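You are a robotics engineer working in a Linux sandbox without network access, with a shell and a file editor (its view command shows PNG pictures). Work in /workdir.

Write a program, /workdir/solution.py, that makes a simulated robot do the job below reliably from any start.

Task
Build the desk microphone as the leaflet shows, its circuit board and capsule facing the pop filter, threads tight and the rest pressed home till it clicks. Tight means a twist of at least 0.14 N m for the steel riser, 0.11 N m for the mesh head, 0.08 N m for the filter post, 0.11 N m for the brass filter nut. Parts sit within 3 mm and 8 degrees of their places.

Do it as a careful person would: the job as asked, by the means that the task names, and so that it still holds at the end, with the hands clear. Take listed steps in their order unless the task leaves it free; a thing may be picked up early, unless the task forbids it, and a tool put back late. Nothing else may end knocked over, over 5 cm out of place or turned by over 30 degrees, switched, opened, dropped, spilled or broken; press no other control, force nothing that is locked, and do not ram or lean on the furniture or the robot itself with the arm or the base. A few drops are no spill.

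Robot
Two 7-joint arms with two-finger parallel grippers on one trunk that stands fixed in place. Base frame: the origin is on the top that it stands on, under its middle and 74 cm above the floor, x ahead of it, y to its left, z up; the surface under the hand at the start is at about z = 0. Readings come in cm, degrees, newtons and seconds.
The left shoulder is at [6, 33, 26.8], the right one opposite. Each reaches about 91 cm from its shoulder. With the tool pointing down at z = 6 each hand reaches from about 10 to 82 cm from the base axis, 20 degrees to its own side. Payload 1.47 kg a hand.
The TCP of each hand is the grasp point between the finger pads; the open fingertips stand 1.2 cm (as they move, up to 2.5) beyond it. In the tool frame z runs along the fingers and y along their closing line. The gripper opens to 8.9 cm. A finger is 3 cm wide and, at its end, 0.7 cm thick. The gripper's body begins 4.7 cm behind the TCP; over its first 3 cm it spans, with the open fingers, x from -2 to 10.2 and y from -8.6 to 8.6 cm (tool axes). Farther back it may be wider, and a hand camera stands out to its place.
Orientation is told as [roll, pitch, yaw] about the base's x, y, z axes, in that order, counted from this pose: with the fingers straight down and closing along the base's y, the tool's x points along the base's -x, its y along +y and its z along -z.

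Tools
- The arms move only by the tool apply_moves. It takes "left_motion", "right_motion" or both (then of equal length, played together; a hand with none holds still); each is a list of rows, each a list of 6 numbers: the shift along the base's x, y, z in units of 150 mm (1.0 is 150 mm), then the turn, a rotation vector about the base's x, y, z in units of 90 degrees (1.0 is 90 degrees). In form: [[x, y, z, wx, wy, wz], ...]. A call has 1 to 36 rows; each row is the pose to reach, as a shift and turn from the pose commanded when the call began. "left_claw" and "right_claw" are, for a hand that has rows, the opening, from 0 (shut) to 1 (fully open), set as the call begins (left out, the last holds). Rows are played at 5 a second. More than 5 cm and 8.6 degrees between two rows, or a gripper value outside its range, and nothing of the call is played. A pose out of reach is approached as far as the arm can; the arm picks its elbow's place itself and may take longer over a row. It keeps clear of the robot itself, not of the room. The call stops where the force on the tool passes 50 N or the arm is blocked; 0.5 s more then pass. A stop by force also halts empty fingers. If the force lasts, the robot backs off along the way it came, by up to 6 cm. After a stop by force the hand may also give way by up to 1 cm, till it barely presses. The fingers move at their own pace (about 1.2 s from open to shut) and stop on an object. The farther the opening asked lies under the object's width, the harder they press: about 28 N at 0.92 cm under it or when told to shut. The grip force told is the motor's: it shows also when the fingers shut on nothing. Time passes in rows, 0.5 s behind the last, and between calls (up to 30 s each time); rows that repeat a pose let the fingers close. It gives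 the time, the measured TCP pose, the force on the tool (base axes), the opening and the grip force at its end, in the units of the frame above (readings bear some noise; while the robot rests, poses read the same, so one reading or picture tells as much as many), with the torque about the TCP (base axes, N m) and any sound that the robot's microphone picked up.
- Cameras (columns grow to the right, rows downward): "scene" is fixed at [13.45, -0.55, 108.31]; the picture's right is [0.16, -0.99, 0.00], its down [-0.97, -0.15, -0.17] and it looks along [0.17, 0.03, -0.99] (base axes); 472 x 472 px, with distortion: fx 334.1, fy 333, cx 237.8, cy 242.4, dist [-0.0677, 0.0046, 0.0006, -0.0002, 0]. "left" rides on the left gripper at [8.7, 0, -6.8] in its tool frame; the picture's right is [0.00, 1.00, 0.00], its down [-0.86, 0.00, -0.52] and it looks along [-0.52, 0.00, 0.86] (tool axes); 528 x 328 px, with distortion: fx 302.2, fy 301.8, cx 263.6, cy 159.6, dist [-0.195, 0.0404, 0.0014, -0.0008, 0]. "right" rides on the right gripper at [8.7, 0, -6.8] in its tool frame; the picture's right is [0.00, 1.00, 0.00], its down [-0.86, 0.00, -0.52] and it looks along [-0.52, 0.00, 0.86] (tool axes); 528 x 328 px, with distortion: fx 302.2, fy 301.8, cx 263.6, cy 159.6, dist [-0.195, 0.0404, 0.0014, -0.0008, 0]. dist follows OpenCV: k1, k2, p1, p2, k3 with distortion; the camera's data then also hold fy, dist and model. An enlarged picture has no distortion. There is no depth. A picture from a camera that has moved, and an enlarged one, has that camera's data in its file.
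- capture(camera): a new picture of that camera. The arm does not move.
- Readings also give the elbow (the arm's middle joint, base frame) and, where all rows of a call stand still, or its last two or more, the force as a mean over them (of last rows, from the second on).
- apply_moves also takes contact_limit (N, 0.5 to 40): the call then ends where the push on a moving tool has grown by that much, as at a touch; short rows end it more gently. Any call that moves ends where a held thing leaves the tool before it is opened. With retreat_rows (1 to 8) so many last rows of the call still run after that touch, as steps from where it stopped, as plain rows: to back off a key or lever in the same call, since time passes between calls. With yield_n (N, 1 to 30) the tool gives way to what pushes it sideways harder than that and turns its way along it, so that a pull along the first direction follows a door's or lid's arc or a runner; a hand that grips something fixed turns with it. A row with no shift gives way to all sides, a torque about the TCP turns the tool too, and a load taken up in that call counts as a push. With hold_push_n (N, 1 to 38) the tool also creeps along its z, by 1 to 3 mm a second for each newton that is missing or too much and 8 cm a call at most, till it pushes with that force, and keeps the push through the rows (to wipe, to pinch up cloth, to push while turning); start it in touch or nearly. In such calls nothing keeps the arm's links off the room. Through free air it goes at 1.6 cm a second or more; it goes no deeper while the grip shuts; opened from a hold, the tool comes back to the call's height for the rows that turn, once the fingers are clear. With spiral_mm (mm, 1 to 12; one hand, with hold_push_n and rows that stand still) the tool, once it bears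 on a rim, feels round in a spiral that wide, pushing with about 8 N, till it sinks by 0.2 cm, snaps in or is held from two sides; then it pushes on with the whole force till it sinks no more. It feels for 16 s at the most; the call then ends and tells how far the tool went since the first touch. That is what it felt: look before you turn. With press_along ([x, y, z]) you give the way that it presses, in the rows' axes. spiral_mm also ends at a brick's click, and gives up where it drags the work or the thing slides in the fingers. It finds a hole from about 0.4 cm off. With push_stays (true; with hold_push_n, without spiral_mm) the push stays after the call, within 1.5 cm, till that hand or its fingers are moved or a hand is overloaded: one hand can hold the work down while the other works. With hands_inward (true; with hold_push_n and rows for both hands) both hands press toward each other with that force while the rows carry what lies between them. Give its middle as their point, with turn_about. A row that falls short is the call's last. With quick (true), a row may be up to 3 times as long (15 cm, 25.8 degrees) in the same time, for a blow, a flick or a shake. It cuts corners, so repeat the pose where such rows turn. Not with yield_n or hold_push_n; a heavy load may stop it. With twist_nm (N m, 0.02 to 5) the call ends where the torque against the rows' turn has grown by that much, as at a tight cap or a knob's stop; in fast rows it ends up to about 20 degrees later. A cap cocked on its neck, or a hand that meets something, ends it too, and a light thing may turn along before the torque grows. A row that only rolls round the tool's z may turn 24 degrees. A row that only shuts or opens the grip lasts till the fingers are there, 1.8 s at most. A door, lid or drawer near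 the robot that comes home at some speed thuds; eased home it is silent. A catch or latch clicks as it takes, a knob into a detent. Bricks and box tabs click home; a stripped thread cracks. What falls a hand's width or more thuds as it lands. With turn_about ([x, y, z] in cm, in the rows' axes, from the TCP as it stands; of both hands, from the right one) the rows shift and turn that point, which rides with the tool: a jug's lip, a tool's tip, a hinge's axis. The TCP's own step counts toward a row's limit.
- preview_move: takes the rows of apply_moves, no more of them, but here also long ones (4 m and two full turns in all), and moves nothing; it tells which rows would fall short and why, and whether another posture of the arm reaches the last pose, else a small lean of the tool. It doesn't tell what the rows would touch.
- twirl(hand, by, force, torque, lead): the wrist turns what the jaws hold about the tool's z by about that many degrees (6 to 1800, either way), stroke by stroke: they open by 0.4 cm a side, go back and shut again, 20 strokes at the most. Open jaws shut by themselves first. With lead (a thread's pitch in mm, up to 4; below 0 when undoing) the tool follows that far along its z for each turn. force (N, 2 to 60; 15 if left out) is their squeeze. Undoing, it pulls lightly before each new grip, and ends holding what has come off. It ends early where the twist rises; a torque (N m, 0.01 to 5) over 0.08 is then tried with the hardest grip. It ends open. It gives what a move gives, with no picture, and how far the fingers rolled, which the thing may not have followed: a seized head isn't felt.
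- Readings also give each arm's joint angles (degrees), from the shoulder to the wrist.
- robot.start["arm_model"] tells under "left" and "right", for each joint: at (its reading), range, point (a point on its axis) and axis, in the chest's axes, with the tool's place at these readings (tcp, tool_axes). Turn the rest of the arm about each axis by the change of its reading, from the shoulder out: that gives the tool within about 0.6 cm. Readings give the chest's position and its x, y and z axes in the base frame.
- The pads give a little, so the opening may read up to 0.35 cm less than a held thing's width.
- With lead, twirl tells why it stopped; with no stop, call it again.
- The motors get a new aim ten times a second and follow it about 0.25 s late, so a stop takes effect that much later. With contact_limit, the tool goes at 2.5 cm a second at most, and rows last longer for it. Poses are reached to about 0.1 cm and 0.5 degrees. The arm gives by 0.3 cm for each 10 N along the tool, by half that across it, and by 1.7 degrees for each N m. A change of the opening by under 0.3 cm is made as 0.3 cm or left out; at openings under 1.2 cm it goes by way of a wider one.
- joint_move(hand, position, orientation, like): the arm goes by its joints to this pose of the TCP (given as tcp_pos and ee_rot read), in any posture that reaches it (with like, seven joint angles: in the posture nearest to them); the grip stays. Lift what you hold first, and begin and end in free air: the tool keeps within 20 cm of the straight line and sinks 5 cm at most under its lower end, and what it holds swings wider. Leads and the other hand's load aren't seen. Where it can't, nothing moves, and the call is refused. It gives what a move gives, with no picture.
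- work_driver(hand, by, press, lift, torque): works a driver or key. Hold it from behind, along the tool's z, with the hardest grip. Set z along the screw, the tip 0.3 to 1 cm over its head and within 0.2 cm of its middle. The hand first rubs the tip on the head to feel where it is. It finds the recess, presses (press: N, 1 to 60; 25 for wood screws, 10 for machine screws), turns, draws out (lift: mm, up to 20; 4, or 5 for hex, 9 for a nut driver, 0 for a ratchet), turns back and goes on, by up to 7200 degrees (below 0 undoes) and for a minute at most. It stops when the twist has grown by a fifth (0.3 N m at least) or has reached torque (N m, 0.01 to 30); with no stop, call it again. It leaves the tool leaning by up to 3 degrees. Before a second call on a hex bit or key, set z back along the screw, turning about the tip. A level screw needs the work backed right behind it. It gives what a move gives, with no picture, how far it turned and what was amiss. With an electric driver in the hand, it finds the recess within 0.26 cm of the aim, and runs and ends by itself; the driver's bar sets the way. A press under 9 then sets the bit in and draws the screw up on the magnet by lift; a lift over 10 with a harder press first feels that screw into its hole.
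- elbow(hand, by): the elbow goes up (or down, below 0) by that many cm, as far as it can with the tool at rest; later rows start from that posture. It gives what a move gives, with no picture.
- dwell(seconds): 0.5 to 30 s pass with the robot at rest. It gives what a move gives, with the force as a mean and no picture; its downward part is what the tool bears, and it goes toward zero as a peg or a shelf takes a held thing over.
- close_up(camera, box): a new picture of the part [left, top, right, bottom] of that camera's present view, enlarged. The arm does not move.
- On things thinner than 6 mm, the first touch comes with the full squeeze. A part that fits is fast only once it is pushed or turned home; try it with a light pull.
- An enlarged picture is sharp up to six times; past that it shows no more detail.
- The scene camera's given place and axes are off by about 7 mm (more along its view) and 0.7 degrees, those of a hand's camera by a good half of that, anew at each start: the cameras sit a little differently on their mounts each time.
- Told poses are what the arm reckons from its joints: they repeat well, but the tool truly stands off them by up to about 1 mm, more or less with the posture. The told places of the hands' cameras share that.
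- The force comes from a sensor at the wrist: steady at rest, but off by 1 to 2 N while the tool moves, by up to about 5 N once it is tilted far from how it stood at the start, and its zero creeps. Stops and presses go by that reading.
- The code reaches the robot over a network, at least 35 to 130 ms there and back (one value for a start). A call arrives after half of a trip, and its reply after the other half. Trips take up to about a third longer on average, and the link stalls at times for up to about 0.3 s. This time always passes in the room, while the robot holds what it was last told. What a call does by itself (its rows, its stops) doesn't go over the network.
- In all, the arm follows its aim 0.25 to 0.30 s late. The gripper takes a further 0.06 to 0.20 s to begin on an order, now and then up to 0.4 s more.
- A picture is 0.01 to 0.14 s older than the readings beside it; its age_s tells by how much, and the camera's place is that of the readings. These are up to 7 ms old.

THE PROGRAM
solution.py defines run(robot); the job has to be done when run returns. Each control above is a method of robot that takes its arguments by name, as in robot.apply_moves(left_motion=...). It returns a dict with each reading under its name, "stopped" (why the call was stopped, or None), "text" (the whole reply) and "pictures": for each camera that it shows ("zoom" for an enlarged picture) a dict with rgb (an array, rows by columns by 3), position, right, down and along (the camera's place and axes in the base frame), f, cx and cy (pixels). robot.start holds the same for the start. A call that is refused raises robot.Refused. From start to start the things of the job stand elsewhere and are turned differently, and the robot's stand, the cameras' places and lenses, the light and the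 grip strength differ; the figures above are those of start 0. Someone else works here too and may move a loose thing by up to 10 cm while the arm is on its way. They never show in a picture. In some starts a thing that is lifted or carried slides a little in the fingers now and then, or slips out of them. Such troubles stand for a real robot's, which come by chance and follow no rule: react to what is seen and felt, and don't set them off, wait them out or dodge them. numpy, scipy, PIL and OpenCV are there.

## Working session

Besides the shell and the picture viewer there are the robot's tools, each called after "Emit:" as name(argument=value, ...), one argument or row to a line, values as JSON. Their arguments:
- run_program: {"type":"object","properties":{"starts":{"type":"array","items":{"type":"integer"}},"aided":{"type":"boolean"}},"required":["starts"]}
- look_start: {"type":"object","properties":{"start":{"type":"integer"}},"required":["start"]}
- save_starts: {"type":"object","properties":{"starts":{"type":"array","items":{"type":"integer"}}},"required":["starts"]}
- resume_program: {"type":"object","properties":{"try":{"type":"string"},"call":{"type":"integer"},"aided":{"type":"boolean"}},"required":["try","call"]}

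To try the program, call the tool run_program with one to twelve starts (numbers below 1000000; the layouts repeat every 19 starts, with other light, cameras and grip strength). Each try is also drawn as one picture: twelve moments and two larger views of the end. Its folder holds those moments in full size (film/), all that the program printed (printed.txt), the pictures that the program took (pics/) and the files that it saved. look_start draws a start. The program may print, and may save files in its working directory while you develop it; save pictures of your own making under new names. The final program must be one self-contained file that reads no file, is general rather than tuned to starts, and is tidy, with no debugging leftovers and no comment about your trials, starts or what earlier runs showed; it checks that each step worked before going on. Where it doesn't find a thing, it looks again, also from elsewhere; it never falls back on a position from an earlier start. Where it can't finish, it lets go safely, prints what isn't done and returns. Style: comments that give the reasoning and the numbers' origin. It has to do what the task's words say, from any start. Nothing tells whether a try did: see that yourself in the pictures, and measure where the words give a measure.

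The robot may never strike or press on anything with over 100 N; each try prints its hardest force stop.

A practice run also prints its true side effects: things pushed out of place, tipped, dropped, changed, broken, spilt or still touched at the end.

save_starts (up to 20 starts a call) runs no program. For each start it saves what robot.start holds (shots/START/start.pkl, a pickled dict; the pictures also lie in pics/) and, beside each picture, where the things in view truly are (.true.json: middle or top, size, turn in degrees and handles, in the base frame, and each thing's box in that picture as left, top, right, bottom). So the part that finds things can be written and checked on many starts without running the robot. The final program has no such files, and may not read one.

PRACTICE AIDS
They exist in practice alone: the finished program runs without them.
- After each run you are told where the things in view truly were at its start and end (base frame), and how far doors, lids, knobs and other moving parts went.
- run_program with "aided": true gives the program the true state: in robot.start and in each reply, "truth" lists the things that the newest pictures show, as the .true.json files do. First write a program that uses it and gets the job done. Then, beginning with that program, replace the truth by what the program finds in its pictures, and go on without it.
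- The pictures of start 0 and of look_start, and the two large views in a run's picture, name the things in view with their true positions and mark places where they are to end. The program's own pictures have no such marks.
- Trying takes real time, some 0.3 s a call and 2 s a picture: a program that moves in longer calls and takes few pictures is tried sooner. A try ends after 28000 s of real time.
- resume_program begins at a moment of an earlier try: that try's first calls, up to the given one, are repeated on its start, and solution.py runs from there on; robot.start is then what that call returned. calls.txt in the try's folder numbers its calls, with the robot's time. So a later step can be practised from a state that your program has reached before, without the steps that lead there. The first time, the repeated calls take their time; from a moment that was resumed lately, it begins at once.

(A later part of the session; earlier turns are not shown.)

```bash
cd /workdir && cat src/d_view.py src/e_arm.py src/f_find.py src/g_lens.py
```

```text
# ======================================================================================
# Pictures, and fitting a known shape to the edges in them.
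# ======================================================================================
WIDTH, HEIGHT = 528, 328    # px, of every picture from a hand's camera


class View:
    """A picture with the pose of its camera (x to the right, y down, z along the view)."""

    def __init__(self, picture, camera):
        self.rgb = picture['rgb']
        self.camera, self.eye = camera, camera[:3, 3]
        self.focal = np.array([picture['f'], picture.get('fy', picture['f'])], float)
        self.centre = np.array([picture['cx'], picture['cy']], float)
        self.dist = np.array(picture.get('dist', np.zeros(5)), float)
        # The root evens out the grain, so that an edge counts alike in light and shade.
        self.tone = np.sqrt(cv2.GaussianBlur(self.rgb.astype(np.float32), (0, 0), 1.0) + 4)
        self.blocked = np.zeros((HEIGHT, WIDTH), bool)      # where the hand hides the room
        self.fields = {}

    def project(self, points):
        q = (np.asarray(points, float) - self.eye) @ self.camera[:3, :3]
        xy = q[..., :2] / np.maximum(q[..., 2:], 0.5)
        if self.dist.any():
            k1, k2, p1, p2, _ = self.dist
            x, y = xy[..., 0], xy[..., 1]
            r2 = np.minimum(x * x + y * y, 2.0)     # the lens model ends just outside the picture
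            grow = 1 + k1 * r2 + k2 * r2 * r2 + 2 * p1 * y + 2 * p2 * x
            xy = np.stack([x * grow + p2 * r2, y * grow + p1 * r2], -1)
        return xy * self.focal + self.centre

    def at_height(self, pixel, z):
        """The point at height z that this pixel shows."""
        flat = ((np.asarray(pixel, float) - self.centre) / self.focal).reshape(1, 1, 2)
        ray = self.camera[:3, :3] @ [*cv2.undistortPoints(flat, np.eye(3), self.dist).ravel(), 1]
        return self.eye + ray * (z - self.eye[2]) / min(ray[2], -0.05)

    def scale(self, point):
        """Pixels per cm at that point."""
        return self.focal[0] / max((point - self.eye) @ self.camera[:3, 2], 1.0)

    def shows(self, pixels, margin=3):
        """Which pixels lie in the picture, and not behind the hand."""
        inside = ((pixels >= margin) & (pixels < [WIDTH - 1 - margin, HEIGHT - 1 - margin])).all(-1)
        at = np.clip(pixels + 0.5, 0, [WIDTH - 1, HEIGHT - 1]).astype(int)
        return inside & ~self.blocked[at[..., 1], at[..., 0]]

    def outline(self, solids, T):
        """The convex patches that a shape at the pose T covers in the picture."""
        patches = []
        for solid, S in placed(solids, T):
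            pieces = apply(S, solid.pieces)
            patches += list(self.project(pieces[((pieces - self.eye) @ self.camera[:3, 2]).min(1) > 0.5]))
        return patches

    def cover(self, solids, T, grow=0):
        mask = paint(self.outline(solids, T), (HEIGHT, WIDTH))
        return (cv2.dilate(mask, disc(grow)) if grow else mask) > 0

    def normals(self, points, ways):
        """The pixels of edge points, and the directions across their edges."""
        pixels = self.project(points)
        return pixels, unit(self.project(points + 0.01 * ways) - pixels)[:, ::-1] * [1, -1]

    def nearest_edges(self, pixels, across, reach):
        """For each point: how far across its edge the best edge of the picture lies, and how clear it is."""
        steps = np.arange(-reach - 1, reach + 1.01, 0.5)
        lines = pixels[:, None] + across[:, None] * steps[:, None]
        profile = 0
        for aside in (-2, 0, 2):    # the mean along the edge calms the grain
            at = (lines + aside * (across[:, ::-1] * [1, -1])[:, None]).astype(np.float32)
            profile = profile + cv2.remap(self.tone, at, None, cv2.INTER_LINEAR, None, cv2.BORDER_REPLICATE) / 3
        slope = np.linalg.norm(profile[:, 2:] - profile[:, :-2], axis=2)
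        before, here, after, steps = slope[:, :-2], slope[:, 1:-1], slope[:, 2:], steps[2:-2]
        merit = (here >= before) * (here >= after) * here / (here + FAINT) * np.exp(-(steps / reach) ** 2)
        best = np.arange(len(merit)), merit.argmax(1)
        a, b, c = before[best], here[best], after[best]
        offset = steps[best[1]] + 0.5 * np.clip(0.5 * (a - c) / (a - 2 * b + c - 1e-9), -1, 1)
        return offset, b * b / (b * b + FAINT ** 2) * (merit[best] > 0)

    def edge_field(self, blur):
        """The edges' directions as complex numbers of twice their angle, up to 1 long. Texture and
        grain point all ways and so cancel out; an edge counts the same whichever side is the brighter."""
        if blur not in self.fields:
            soft = cv2.GaussianBlur(self.tone, (0, 0), 0.8)
            du, dv = cv2.Sobel(soft, -1, 1, 0) / 8, cv2.Sobel(soft, -1, 0, 1) / 8
            field = np.dstack([(du * du - dv * dv).sum(2), 2 * (du * dv).sum(2)])
            field /= (du * du + dv * dv).sum(2)[..., None] + (0.6 * FAINT) ** 2
            crest = cv2.Canny((du * 1000).astype(np.int16), (dv * 1000).astype(np.int16), 30, 50, L2gradient=True)
            field[self.blocked | (crest == 0)] = 0
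            field = cv2.GaussianBlur(field, (0, 0), blur) * np.float32(2.3 * blur)     # 1 again on a clean edge
            field /= np.maximum(np.linalg.norm(field, axis=2, keepdims=True), 1)
            field = cv2.copyMakeBorder(field, 1, 1, 1, 1, cv2.BORDER_CONSTANT, value=0)
            self.fields[blur] = field.view(np.complex64)[..., 0]
        return self.fields[blur]

    def support(self, pixels, across, blur):
        """How well the picture bears out an edge at each of these points, from -1 to 1."""
        u, v = np.moveaxis(np.clip(pixels + 1.5, 0, [WIDTH + 1, HEIGHT + 1]).astype(np.int16), -1, 0)
        return (self.edge_field(blur)[v, u] * (across[..., 0] - 1j * across[..., 1]).astype(np.complex64) ** 2).real


FAINT = 0.25    # a slope of View.tone per pixel, some three times that of the grain


def disc(radius):
    return cv2.getStructuringElement(cv2.MORPH_ELLIPSE, (2 * int(radius) + 1,) * 2)


def paint(patches, shape):
    mask = np.zeros(shape, np.uint8)
    for patch in patches:
        corners = np.clip(patch * 8, -2e5, 2e5).astype(np.int32)
        cv2.fillConvexPoly(mask, cv2.convexHull(corners), 1, cv2.LINE_8, 3)
    return mask


def freedom(shifts=(), turns=(), shift=0.01, turn=0.1):
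    """How unsure a pose is, as a covariance: by shift (cm) and turn (degrees) in all ways,
    and more along or about the given vectors, whose lengths tell by how much."""
    C = np.diag([shift ** 2] * 3 + [turn ** 2] * 3)
    for v in shifts:
        C[:3, :3] += np.outer(v, v)
    for v in turns:
        C[3:, 3:] += np.outer(v, v)
    return C


def settle(sight, T, plane, reach, axis=Z, swing=0):
    """The pose near T at which a shape's edges are best borne out by one picture. All shifts within
    reach along the plane's two vectors are tried, with all turns within swing about the axis."""
    view, edges = sight
    points, ways = edges(T)
    seen = np.flatnonzero(view.shows(view.project(points), -20))
    if len(seen) < 8:
        return T
    seen = seen[::max(1, len(seen) // 120)]
    points, ways, middle = points[seen], ways[seen], points[seen].mean(0)
    step = max(2.0 / view.scale(middle), reach / 10)
    line = np.arange(-int(reach / step), int(reach / step) + 1) * step
    grid = np.stack(np.meshgrid(line, line), -1).reshape(-1, 2)
    grid = grid[np.hypot(*grid.T) <= reach + step / 2]
    shifts = (view.project(middle + grid @ np.array(plane)) - view.project(middle)).astype(np.float32)
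    count = int(np.radians(swing) * np.linalg.norm(points - middle, axis=1).max() / (1.5 * step))
    best = -np.inf, T
    for angle in np.linspace(-swing, swing, 2 * count + 1) if count else [0]:
        R = rot(axis, angle)
        pixels, across = view.normals(middle + (points - middle) @ R.T, ways @ R.T)
        merit = view.support(pixels.astype(np.float32) + shifts[:, None], across, 1.8).mean(1)
        merit -= 0.03 * ((grid ** 2).sum(1) / reach ** 2 + (angle / max(swing, 1)) ** 2)    # of equals, the nearest
        if merit.max() > best[0]:
            best = merit.max(), shifted(turned(T, R, middle), grid[merit.argmax()] @ np.array(plane))
    return best[1]


def fit_edges(sights, T, unsure, reach=0.15):
    """Moves the pose T so that a shape's edges fall on those in the pictures.

    sights: (view, edges) pairs, where edges(T) gives the points and directions to be seen.
    reach: how far off (cm) the edges may be at first. Returns the pose, and how well the
    pictures bear out its edges (0 for a wrong pose, 0.5 to 1 for a right one).
    """
    stiffness, moved, support = np.linalg.inv(unsure), np.zeros(6), []
    for k, reach in enumerate(np.minimum(reach, [1, 0.12, 0.08, 0.06, 0.04, 0.04])):
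        if k % 3 == 0:
            drawn, drawn_at = [edges(T) for _, edges in sights], inv(T)
        rows, misses, weights, support = [], [], [], []
        for (view, _), (points, ways) in zip(sights, drawn):
            points, ways = apply(T @ drawn_at, points), ways @ (T @ drawn_at)[:3, :3].T
            seen = view.shows(view.project(points))
            if seen.sum() < 8:
                continue
            points, (pixels, across) = points[seen], view.normals(points[seen], ways[seen])
            scale = view.scale(points.mean(0))
            near = max(reach * scale, 2.0)
            offset, clear = view.nearest_edges(pixels, across, near)
            clear *= np.clip(view.support(pixels + across * offset[:, None], across, 1.0), 0, 1)
            support.append(view.support(pixels, across, 1.0))
            pull = np.stack([((view.project(points + 0.01 * e) - pixels) * across).sum(1) for e in np.eye(3)], 1) * 100
            rows.append(np.c_[pull, np.radians(np.cross(points - T[:3, 3], pull))] / scale)
            misses.append(offset / scale)
            # The errors of a picture's points go together; they count as 20 readings of 0.02 cm each.
            weights.append(clear / (1 + (offset / (0.4 * near)) ** 2) * 20 / len(points) / max(0.02, reach / 3) ** 2)
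        if not rows:
            return T, 0.0
        J, miss, weight = np.vstack(rows), np.concatenate(misses), np.concatenate(weights)
        step = np.linalg.solve(J.T @ (J * weight[:, None]) + stiffness, J.T @ (weight * miss) - stiffness @ moved)
        moved += step
        T = pose(T[:3, 3] + step[:3], rot(step[3:]) @ T[:3, :3])
    return T, float(np.concatenate(support).mean())


# ======================================================================================
# The arms: kinematics from the robot's own model, and the hand's outline.
# ======================================================================================
FULL_OPENING = 8.9
JOINT_MARGIN = 3.0      # degrees: the robot's choice of posture differs from Chain's by about 2


def tip_reach(opening):
    """How far the fingertips stand beyond the TCP (found by touching the bench with them)."""
    return float(np.interp(opening, [0, 1, 2, 3, 4, 5, 7, 8.9], [2.42, 2.46, 2.49, 2.47, 2.38, 2.26, 1.82, 1.17]))


def hand_shape(opening, load=None):
    """The hand and what it holds, as (pose, boxes) pairs. Boxes are alike on both sides of y, and are rows of
    low corner, high corner and rounding. The sizes were felt out by touching the bench with the hand."""
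    tip, half = tip_reach(opening), opening / 2
    boxes = [[-1.55, half, tip - 4.0, 1.55, half + 0.6, tip, 0],            # fingertip
             [-1.5, half, tip - 5.0, 1.5, half + 1.4, tip - 0.95, 0],       # finger
             [-1.7, half, tip - 7.0, 1.7, half + 2.4, tip - 3.9, 0],        # linkage
             [-1.7, half, tip - 8.0, 1.7, half + 4.0, tip - 5.5, 0],
             [-1.7, 0, -9.0, 1.7, min(half + 5.2, 8.6), -4.2, 0],           # knuckle
             [-2.0, 0, -8.0, 2.0, 5.3, -4.7, 0],                            # body
             [-1.75, 0, -15.0, 1.75, 3.3, -8.0, 2.0],
             [-5.55, 0, -15.0, 0, 1.65, -8.4, 0],                           # cable guard
             [3.0, 0, -10.0, 9.8, 1.0, -7.8, 1.6],                          # camera
             [0, 0, -27.0, 0, 0, -15.0, 4.2]]                               # wrist
    shape = [(pose(), np.array(boxes))]
    if load:
        half = load.part.corners.max(0) - load.part.middle
        shape.append((load.G @ pose(load.part.middle), np.array([[*(-half * [1, 0, 1]), *half, 0]])))
    return shape


class Chain:
    """One arm's kinematics."""

    def __init__(self, model, chest):
        self.at = np.array(model['at'], float)
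        self.limits = np.array(model['range'], float)
        self.points = apply(chest, model['point'])
        self.axes = unit(np.array(model['axis']) @ chest[:3, :3].T)
        self.tool = chest @ pose(model['tcp'], Rotation.from_matrix(np.array(model['tool_axes']).T).as_matrix())
        self.shoulder = self.points[1]

    def forward(self, q):
        """The joints' points and axes, and the tool's pose, at the joint angles q."""
        R, t = np.eye(3), np.zeros(3)
        points, axes = np.empty((7, 3)), np.empty((7, 3))
        for i in range(7):
            points[i], axes[i] = R @ self.points[i] + t, R @ self.axes[i]
            R = R @ rot(self.axes[i], q[i] - self.at[i])
            t = points[i] - R @ self.points[i]
        return points, axes, pose(t, R) @ self.tool

    def solve(self, goal, q, upright=0.0, steps=30):
        """Joint angles near q that reach the goal, or None. upright pulls the elbow upward."""
        q = np.array(q, float)
        lever = 20.0    # cm: weighs a turn against a shift
        for _ in range(steps):
            points, axes, T = self.forward(q)
            turn = np.radians(rotvec(goal[:3, :3] @ T[:3, :3].T))
            miss = np.r_[goal[:3, 3] - T[:3, 3], lever * turn]
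            J = np.vstack([np.cross(axes, T[:3, 3] - points).T, lever * axes.T])
            solver = J.T @ np.linalg.inv(J @ J.T + np.eye(6))
            wish = np.zeros(7)
            wish[2] = -np.radians(q[2]) * upright
            step = np.degrees(solver @ miss + wish - solver @ (J @ wish))
            if np.linalg.norm(miss) < 0.05 and np.abs(step).max() < 1:
                return q
            q = q + step * min(1.0, 25 / np.abs(step).max())
        return q if np.linalg.norm(miss) < 0.3 else None

    def margin(self, q):
        return min((q - self.limits[:, 0]).min(), (self.limits[:, 1] - q).min())


# ======================================================================================
# Telling the parts from the bench, and from each other.
# ======================================================================================
BENCH_TINT = np.array([-0.42, -0.19])   # the blue mat's log(R/B) and log(G/B) under white light


def tint_of(rgb, blur):
    logs = np.log(cv2.GaussianBlur(rgb.astype(np.float32), (0, 0), blur) + 6)
    return logs[..., :2] - logs[..., 2:]


def colour_cast(view):
    """By how much this camera and the light shift all colours; the mat fills most of a wide picture."""
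    tint = tint_of(view.rgb, 3)[view.rgb[..., 2] > 60]
    return np.median(tint[tint[:, 0] < np.percentile(tint[:, 0], 10) + 0.2], 0) - BENCH_TINT


class Colours:
    """What a picture's pixels show, at about the given number of pixels per cm."""

    def __init__(self, view, cast, scale, shrink=1.0):
        self.shrink = shrink
        rgb, blocked = (cv2.resize(a, None, fx=shrink, fy=shrink, interpolation=cv2.INTER_AREA)
                        for a in (view.rgb, view.blocked.astype(np.uint8)))
        tint = tint_of(rgb, 0.8) - cast
        strength, hue = np.linalg.norm(tint, axis=2), np.degrees(np.arctan2(tint[..., 1], tint[..., 0])) % 360
        vivid = (strength > 0.35) & (blocked == 0)
        self.hues = {'red': vivid & ((hue < 16) | (hue > 320)), 'orange': vivid & (hue > 14) & (hue < 35),
                     'yellow': vivid & (hue > 33) & (hue < 65), 'green': vivid & (hue > 80) & (hue < 175),
                     'blue': vivid & (hue > 195) & (hue < 230) & (strength > 0.72)}
        # The bench is a wide stretch that is blue and without edges. Shade keeps its tint.
        off = np.linalg.norm(tint - BENCH_TINT, axis=2)
        light = np.log(cv2.GaussianBlur(rgb.astype(np.float32).mean(2), (0, 0), 1.0) + 10)
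        smooth = np.hypot(cv2.Sobel(light, -1, 1, 0), cv2.Sobel(light, -1, 0, 1)) / 8 < 0.04
        plain = ((off < 0.24) & smooth & (blocked == 0)).astype(np.uint8)
        _, labels, stats, _ = cv2.connectedComponentsWithStats(plain, connectivity=4)
        wide = stats[:, cv2.CC_STAT_AREA] > 14 * scale ** 2      # more than fits inside the ring
        wide[0] = False
        self.bench = wide[labels] | ((cv2.dilate(wide[labels].astype(np.uint8), disc(1)) > 0) & (off < 0.24))
        # Evidence of a thing, from -1 to 1. Sharp shadows and mirrored blue say next to nothing.
        usual = np.median(light[self.bench]) if self.bench.any() else 0
        sure = np.maximum((off - 0.12) / 0.15, (light - usual - 0.2) / 0.15)
        shade = np.clip((usual - light - 0.15) / 0.5, 0, 0.7)
        self.evidence = np.where(self.bench, shade - 1, np.clip(sure, 0.25, 1)).astype(np.float32) * (blocked == 0)

    def place(self, patches):
        return [(patch + 0.5) * self.shrink - 0.5 for patch in patches]

    def suits(self, name, mask):
        """Whether the pixels under the mask have the colours of that part."""
        shares = {hue: where[mask].mean() for hue, where in self.hues.items()}
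        hue, least = HUES.get(name, (None, 0))
        foreign = sum(share for other, share in shares.items() if other not in (hue, 'blue'))
        return shares.get(hue, 0) >= least and foreign < (0.25 if hue is None else 0.2 + shares[hue])


def stencil(patches, shape, rim):
    """1 inside a shape and -0.5 in a rim around it: a thing must fill it and end with it."""
    inside = paint(patches, shape)
    return (1.5 * inside - 0.5 * cv2.dilate(inside, disc(rim))).astype(np.float32)


def guesses(part, view, colours, at, spread):
    """Poses within spread of the point at whose outlines match the picture best."""
    scale = view.scale(at) * colours.shrink
    rim, slack = max(2, round(0.35 * scale)), int(spread * scale) + 1
    border = int(part.size * scale * 1.5) + slack + rim
    evidence = cv2.copyMakeBorder(colours.evidence, *[border] * 4, cv2.BORDER_CONSTANT, value=0)
    found = []
    for k, rest in enumerate(part.rests):
        upright = abs(rest[2, 2]) > 0.999
        span = PERIOD.get(part.name, 360 * (part.name in ROLLS)) if upright else 360
        for yaw in np.arange(0, span or 1, 10 if part.size > 9 else 15):
            R = rot(Z, yaw) @ rest
            rise = part.centre(part.resting(R, at))[2]
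            below = view.at_height(view.project(at), rise) * [1, 1, 0] + Z * at[2]
            T = part.resting(R, below)
            patches = colours.place(view.outline(part.solids, T))
            low = np.floor(np.vstack(patches).min(0)).astype(int) - rim - 1
            size = np.ceil(np.vstack(patches).max(0)).astype(int) + rim + 2 - low
            (left, top), (right, bottom) = low + border - slack, low + size + border + slack
            if min(left, top) < 0 or right > evidence.shape[1] or bottom > evidence.shape[0]:
                continue
            shape = stencil([patch - low for patch in patches], size[::-1], rim)
            _, merit, _, best = cv2.minMaxLoc(cv2.matchTemplate(evidence[top:bottom, left:right], shape, cv2.TM_CCORR))
            middle = part.centre(T)
            move = view.at_height(view.project(middle) + (np.array(best) - slack) / colours.shrink, middle[2]) - middle
            found.append((merit, merit / np.abs(shape).sum(), k, yaw, shifted(T, move)))
    found.sort(key=lambda guess: -guess[0])
    kept = []
    for merit, share, k, yaw, T in found:
        if share > 0.25 and merit > 0.7 * found[0][0] and len(kept) < 8 \
                and all(k != k2 or abs(wrap(yaw - yaw2)) > 25 for k2, yaw2, _ in kept) \
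                and sum(k == k2 for k2, _, _ in kept) < 4:
            kept.append((k, yaw, T))
    return [T for _, _, T in kept]


def edges_of(solids, view, others=()):
    """What fit_edges needs to draw a shape for this view, with a point for every five pixels."""
    return view, lambda T: visible_edges(solids, T, view.eye, max(0.08, 5 / view.scale(T[:3, 3])), others)


def on_bench(part, T):
    """The ways in which a resting part can differ from the pose T."""
    lying = abs(T[2, 2]) < 0.999
    turns = [15 * Z * (lying or part.name in ROLLS), 15 * T[:3, 2] * (lying and part.name == 'frame')]
    return freedom([X, Y, 0.08 * Z], turns, turn=0.3)


def recognise(parts, view, cast, at, spread):
    """The (merit, part, pose) of every reading of what this picture shows near the point at."""
    readings = []
    shrink = min(1.0, (7 if min(part.size for part in parts) < 16 else 3) / view.scale(at))
    colours = Colours(view, cast, view.scale(at) * shrink, shrink)
    for part in parts:
        for T in guesses(part, view, colours, at, spread):
            if not colours.suits(part.name, paint(colours.place(view.outline(part.solids, T)), colours.bench.shape) > 0):
                continue
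            sight = edges_of(part.solids, view)
            T = settle(sight, T, (X, Y), 0.7, Z, 20 * (part.name in ROLLS or abs(T[2, 2]) < 0.999))
            T, support = fit_edges([sight], T, on_bench(part, T))
            inside = paint(colours.place(view.outline(part.solids, T)), colours.bench.shape)
            rim = cv2.dilate(inside, disc(3)) > cv2.dilate(inside, disc(1))
            if inside.any() and rim.any():
                contrast = (colours.evidence[inside > 0].mean() - colours.evidence[rim].mean()) / 2
                readings.append((support + contrast, part, T))
    return sorted(readings, key=lambda reading: -reading[0])


# ======================================================================================
# The hand as its own camera sees it. The camera sits on its mount up to 1 cm and 0.7
# degrees off its told place, so the true place is worked out from the fingers' outlines.
# ======================================================================================
TOLD_MOUNT = pose([8.645, 0, -6.74], rot(Y, -31.27) @ rot(Z, 90))     # the told camera, in the tool's axes

# Straight stretches of one finger's outline in the tool's axes, with the jaws wide open and shut.
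FINGER_EDGES = {
    'open': [((1.70, 5.025, 0.05), (1.70, 5.025, 0.70)), ((0.92, 5.708, -2.05), (0.91, 5.708, -0.45)),
             ((1.62, 4.64, 0.907), (1.62, 4.94, 0.907)), ((-0.85, 4.44, 1.076), (1.15, 4.44, 1.089)),
             ((-1.464, 4.44, -1.3), (-1.476, 4.44, 0.5))],
    'shut': [((1.69, 0.585, 1.25), (1.69, 0.585, 1.90)), ((0.91, 1.268, -0.85), (0.90, 1.268, 0.75)),
             ((1.61, 0.2, 2.100), (1.61, 0.5, 2.100)), ((0.90, 0.8, 1.134), (0.90, 1.15, 1.134))],
}


def finger_edges(view, state):
    ends = np.array(FINGER_EDGES[state])
    ends = np.vstack([ends, ends * [1, -1, 1]])
    points = np.vstack([np.linspace(a, b, 14) for a, b in ends])
    ways = np.repeat(unit(ends[:, 1] - ends[:, 0]), 14, 0)
    return view, lambda T: (apply(T, points), ways @ T[:3, :3].T)


def finger_solids(opening):
    """The fingers and their knuckles, as far as they stand in the camera's view."""
    tip, half = tip_reach(opening), opening / 2
    return [box(x, sorted(side * (half + np.array(y))), (tip - z[0], tip - z[1])) for side in (-1, 1)
            for x, y, z in (((-1.6, 1.7), (0, 0.6), (4.0, 0)), ((-0.9, 0.95), (0, 1.3), (5.0, 1.2)),
                            ((-1.6, 1.7), (0, 2.2), (7.0, 3.9)), ((-1.6, 1.7), (0, 4.0), (8.0, 5.5)))]


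def rough_mount(picture):
    """The camera's place in the tool's axes, from a wide picture with the jaws open."""
    sight = finger_edges(View(picture, TOLD_MOUNT), 'open')
    T, _ = max((fit_edges([sight], settle(sight, pose(Z * depth), (X, Y), 1.2), freedom(shift=0.5, turn=0.7))
                for depth in (-0.9, -0.45, 0, 0.45, 0.9)), key=lambda fit: fit[1])
    return inv(T) @ TOLD_MOUNT


def exact_mount(pictures, mount):
    """The same from enlarged (picture, jaws' state) pairs, and how well they bear it out."""
    sights = [finger_edges(View(picture, mount), state) for picture, state in pictures]
    T, support = fit_edges(sights, pose(), freedom(shift=0.5, turn=2.0))
    return inv(T) @ mount, support
```

```bash
cd /workdir && cat src/h_hand.py src/i_room.py
```

```text
# ======================================================================================
# One hand: its moves, its readings and its camera.
# ======================================================================================
GIVE = np.array([0.015, 0.015, 0.03])       # cm for each N, across the upright tool and along it


class Setback(Exception):
    """Something didn't go as planned. The step is begun again from what is then seen."""


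# A held part, its pose in the tool's axes, the jaws' opening on it, and its axes if it is put down again.
Load = namedtuple('Load', 'part G width R')


class Hand:
    def __init__(self, robot, side):
        self.robot, self.side = robot, side
        self.outward = 1 if side == 'left' else -1
        self.chain = Chain(robot.start['arm_model'][side],
                           pose(robot.start['chest position'], np.array(robot.start['chest axes']).T))
        self.lens = View(robot.start['pictures'][side], pose())
        self.mount, self.cast = None, None      # see calibrate
        self.bias = np.zeros(3)
        self.load, self.parked, self.sounds = None, False, ''
        self.read(robot.start)
        # Parked, the arm points out and back. That turns its bulky shoulder away from the other arm's work.
        T = pose(self.chain.shoulder + 34 * level(125 * self.outward) + 14 * Z, tool_axes(-55 * self.outward))
        self.rest = T, self.postures(T)[0]

    def read(self, reply):
        told = {key[len(self.side) + 1:]: value for key, value in reply.items() if key.startswith(self.side)}
        self.T = pose(told['tcp_pos'] + self.bias,
                      Rotation.from_euler('xyz', told['ee_rot'], degrees=True).as_matrix() @ TOOL_DOWN)
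        self.q, self.opening = np.array(told['joint angles'], float), told['width']
        self.force, self.torque = np.array(told['contact_force'], float), np.array(told['torque'], float)
        self.sounds += ' '.join(line for line in reply['text'].split('\n') if line.startswith('heard'))

    def check_hold(self, reply):
        """The jaws are told to shut all the time, so they close in when a part gets away."""
        load = self.load
        if self.opening > load.width - 0.3 and 'left the tool' not in str(reply['stopped']):
            return
        self.read(self.robot.dwell(seconds=1.5))
        if self.opening < 0.15:
            self.load, load.part.T, load.part.last_seen = None, None, self.T[:3, 3]
            raise Setback(f'the {load.part.name} slipped out of the fingers')
        if self.opening < load.width - 0.3:
            self.load = load._replace(width=self.opening)
            raise Setback(f'the {load.part.name} has shifted in the fingers')

    @property
    def height(self):
        return self.T[2, 3]

    # ---- moves
    def follow(self, poses, opening=None, **options):
        """Plays the poses as rows. Returns whether a limit among the options ended them early."""
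        self.parked = False
        poses = list(poses) or [self.T]
        if opening is not None:
            options[self.side + '_claw'] = float(np.clip(opening / FULL_OPENING, 0, 1))
        while poses:
            # A call's turns are told from its first pose, so they have to stay under half a turn.
            turning = np.cumsum([apart(A, B)[1] for A, B in zip([self.T] + poses, poses[:36])])
            count = max(1, int((turning < 165).sum()))
            reply = self.call('apply_moves', **self.rows(poses[:count]), **options)
            goal, poses = poses[count - 1], poses[count:]
            if reply['stopped'] and {'contact_limit', 'twist_nm', 'hold_push_n'} & set(options):
                return True
            shift, turn = apart(self.T, goal)
            if reply['stopped'] or turn > 5 or (shift > 1.5 and 'hold_push_n' not in options):
                raise Setback(f"the {self.side} arm didn't get to where it was sent")
        return False

    def rows(self, poses):
        return {self.side + '_motion': [np.r_[(T[:3, 3] - self.T[:3, 3]) / 15, rotvec(T[:3, :3] @ self.T[:3, :3].T) / 90]
                                        .round(5).tolist() for T in poses]}

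    def can_follow(self, poses):
        """Asks the robot whether its own body and joints allow this way."""
        poses = [self.T] + poses
        while len(poses) > 37:      # the pose that is missed the least is left out, till they fit into one call
            flat = np.array([(T[:3] * [10, 10, 10, 1]).ravel() for T in poses])
            steps, skips = (np.linalg.norm(flat[k:] - flat[:-k], axis=1) for k in (1, 2))
            del poses[1 + np.argmin(steps[1:] + steps[:-1] - 0.9 * skips)]
        try:
            return 'would fall short' not in self.robot.preview_move(**self.rows(poses[1:]))['text']
        except self.robot.Refused:
            return False

    def call(self, control, **arguments):
        try:
            reply = getattr(self.robot, control)(**arguments)
        except self.robot.Refused as refusal:
            raise Setback(f'a move of the {self.side} arm was refused ({refusal})') from None
        self.read(reply)
        if self.load:
            self.check_hold(reply)
        return reply

    def go(self, T, opening=None, step=3.0, **options):
        return self.follow(way(self.T, T, step), opening, **options)

    def rise(self, by, step=3.0, **options):
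        return self.go(shifted(self.T, by * Z), step=step, **options)

    def rest_a_moment(self):
        """The readings of a tool at rest are means, and free of the errors that moving brings."""
        self.call('dwell', seconds=0.6)

    def jaws(self, opening):
        self.follow([self.T], opening)

    def push(self, force, **options):
        self.follow([self.T] * 6, hold_push_n=force, **options)

    def ease(self, zero, ways=(1, 1, 1)):
        """Lets the arm's spring go slack in these directions; zero is the force read in free air."""
        self.follow([shifted(self.T, (self.force - zero) * GIVE * ways)] * 2)

    def jump(self, T, q):
        """To the pose T by the joints, in the posture q. Only for an empty hand, high over the bench."""
        self.parked = False
        angles = Rotation.from_matrix(T[:3, :3] @ TOOL_DOWN).as_euler('xyz', degrees=True)
        self.call('joint_move', hand=self.side, position=T[:3, 3].tolist(), orientation=angles.tolist(), like=q.tolist())
        if apart(self.T, T)[0] > 1.5:
            raise Setback(f"the {self.side} arm didn't get to where it was sent")

    def strain(self, points):
        """A cost for working at these points: the arm does best from 28 to 48 cm off its shoulder."""
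        span = np.linalg.norm((points - self.chain.shoulder)[..., :2], axis=-1)
        return 0.02 * (np.abs(span - 38) - 10).clip(min=0) ** 2

    def postures(self, T):
        """The elbow-up postures that reach T, those far from the joints' limits first."""
        base = -self.outward * heading(T[:3, 3] - self.chain.shoulder)
        wrist = wrap(-180 + self.outward * yaw_of(T) + base)
        wrists = [wrist] + [wrist - 360 * np.sign(wrist)] * int(abs(wrist) > 150)
        found = [self.chain.solve(T, [base, -20, 0, 130, 0, 80, q7], 0.5, 60) for q7 in wrists]
        return sorted((q for q in found if q is not None and self.chain.margin(q) > JOINT_MARGIN),
                      key=lambda q: -self.chain.margin(q))

    # ---- pictures
    def wide(self):
        return self.robot.capture(camera=self.side)['pictures'][self.side]

    def enlarged(self, points, margin):
        """An enlarged picture of these points (given in the camera's axes) and a margin round them."""
        pixels = self.lens.project(points)
        low, high = pixels.min(0), pixels.max(0)
        half = (high - low) / 2 + margin * self.lens.scale(np.mean(points, 0))
        half = np.array([WIDTH, HEIGHT]) / 2 * np.clip(max(2 * half / [WIDTH, HEIGHT]), 1 / 6, 1)     # sharp up to 6 times
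        middle = np.clip((low + high) / 2, half, [WIDTH, HEIGHT] - half)
        frame = np.r_[middle - half, middle + half].round().astype(int).tolist()
        return self.robot.close_up(camera=self.side, box=frame)['pictures']['zoom']

    def view(self, points=None, margin=1.0):
        """A new picture, wide or enlarged round the points."""
        picture = self.wide() if points is None else self.enlarged(apply(inv(self.T @ self.mount), points), margin)
        axes = Rotation.from_matrix(np.array([picture[key] for key in ('right', 'down', 'along')]).T).as_matrix()
        # The camera's told place is steadier than the TCP's reading, so the tool's pose is taken from it.
        T = pose(picture['position'], axes) @ inv(TOLD_MOUNT)
        self.bias += 0.3 * (T - self.T)[:3, 3]
        self.T = T
        view = View(picture, T @ self.mount)
        view.blocked = view.cover(finger_solids(self.opening), T, 0.01 * view.focal[0])
        return view

    def calibrate(self):
        """Works out the camera's true place from the fingers, seen open and shut against the bench."""
        self.jaws(FULL_OPENING)
        mount, pictures = rough_mount(self.wide()), []
        for state, side in (('open', (1, 1, 1)), ('open', (1, -1, 1)), ('shut', None)):
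            ends = np.reshape(FINGER_EDGES[state], (-1, 3))
            if state == 'shut':
                self.follow([self.T] * 2, 0)
            points = ends * side if side else np.vstack([ends, ends * [1, -1, 1]])
            pictures.append((self.enlarged(apply(inv(mount), points), 0.6), state))
        self.jaws(FULL_OPENING)
        self.mount, support = exact_mount(pictures, mount)
        self.cast = colour_cast(self.view())
        return support > 0.6


# ======================================================================================
# What stands in the hand's way, as balls: rows of x, y, z and radius.
# ======================================================================================
ROOMY = 4.0         # cm: a gap counts no more for being wider than this
CELL = 1.5          # cm: the grid on which the leaflet, the bin and the like are mapped
HIGH = 36.0         # the TCP's height for free moves: 10 cm over the tallest thing, the leaflet


def balls(points, radius):
    return np.c_[points, np.full(len(points), radius)]


def rod(a, b, radius):
    return balls(np.linspace(a, b, int(np.linalg.norm(np.subtract(a, b)) / (0.6 * radius)) + 2), radius)


# The scene camera's mast: foot, bracket and pole, measured in pictures.
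MAST = np.vstack([rod((0, 0, 0), (0, 0, 4), 5.5), rod((-9, 0, 8), (5, 0, 8), 4.0), rod((0, 0, 10), (-6, 0, 70), 3.0)])


class Clutter:
    """The space ahead of the robot counts as filled until the bench has been seen through it."""

    def __init__(self):
        self.cells = np.moveaxis(np.mgrid[26:86:CELL, -75:76:CELL, 1:28:CELL], 0, -1)
        self.filled = np.ones(self.cells.shape[:3], bool)
        self.balls = np.zeros((0, 4))

    def carve(self, view, free):
        pixels = view.project(self.cells[self.filled])
        seen = view.shows(pixels)
        seen[seen] = free[tuple(pixels[seen].round().astype(int).T[::-1])]
        self.filled[self.filled] = ~seen
        self.balls = balls(self.cells[self.filled & ~binary_erosion(self.filled, border_value=1)], 0.8 * CELL)


def gap(T, shape, things):
    """The least distance between the things and a hand at the pose T."""
    least = ROOMY
    for place, boxes in shape:
        local = apply(inv(T @ place), things[:, :3])
        local[:, 1] = np.abs(local[:, 1])
        low, high, rounding = boxes[:, :3], boxes[:, 3:6], boxes[:, 6:]
        near = np.ones(len(things), bool)
        for k, (a, b) in enumerate(zip((low - rounding).min(0), (high + rounding).max(0))):
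            near &= np.abs(local[:, k] - (a + b) / 2) < things[:, 3] + ROOMY + (b - a) / 2
        outside = np.maximum(np.maximum(low[:, None] - local[near], local[near] - high[:, None]), 0)
        least = (np.linalg.norm(outside, axis=2) - rounding - things[near, 3]).min(initial=least)
    return least


def headroom(T, shape):
    """How high over the bench the lowest point of a hand at the pose T is."""
    heights = []
    for place, boxes in shape:
        up = (T @ place)[2]
        sides = np.minimum(boxes[:, :3] * up[:3], boxes[:, 3:6] * up[:3])
        sides[:, 1] = -boxes[:, 4] * abs(up[1])
        heights.append(up[3] + (sides.sum(1) - boxes[:, 6]).min())
    return min(heights)


def is_clear(poses, shape, things, least=0.2):
    """Whether the way on from the first pose keeps its distance: the least at its ends, up to 1.2 cm between."""
    for k in sorted(range(1, len(poses)), key=lambda k: abs(k - len(poses) / 2)):
        to_end = min(np.linalg.norm(poses[k][:3, 3] - end[:3, 3]) for end in (poses[0], poses[-1]))
        wanted = min(1.2, least + 0.08 * to_end)
        if headroom(poses[k], shape) < wanted - 0.4 or gap(poses[k], shape, things) < wanted:
            return False
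    return True


def traced(chain, q, poses, things):
    """The posture after following the poses from q; None if the arm can't, or its forearm has no room."""
    things = things[things[:, 2] + things[:, 3] > 4]
    for T in poses[::2] + poses[-1:]:
        before, q = q, chain.solve(T, q)
        if q is None or chain.margin(q) < JOINT_MARGIN or np.abs(q - before).max() > 45:
            return None
        joints = chain.forward(q)[0]
        forearm = np.vstack([np.linspace(joints[3], joints[4], 6)[2:], joints[6] - 9 * T[:3, 2]])
        if forearm[:, 2].min() < 8 or (cdist(things[:, :3], forearm).min(1) - things[:, 3]).min() < 5.5:
            return None
    return q


def upright(T):
    return pose(T[:3, 3], tool_axes(yaw_of(T)))


def through(*poses):
    """The way from the first pose through all the others. A pause at each keeps the arm from cutting the corner."""
    return [T for A, B in zip(poses, poses[1:]) if not alike(A, B, 0.01, 0.1) for T in way(A, B) + [B]]


def way_up(chain, q, T, shape, things):
    """A clear way from T to where the hand may swing freely, and the posture there; None if there is none.
    Close to the robot, the way leads forward before the hand is raised."""
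    for up, out in ((0, 0), (8, 0), (16, 0), (2, 8), (8, 16)):
        bend = shifted(T, Z * np.clip(HIGH - T[2, 3], 0, up) + X * out)
        poses = through(T, bend, pose([max(bend[0, 3], 22), bend[1, 3], max(HIGH, T[2, 3])], tool_axes(yaw_of(T))))
        if is_clear([T] + poses, shape, things):
            q_top = traced(chain, q, poses, things)
            if q_top is not None:
                return poses, q_top
    return None
```

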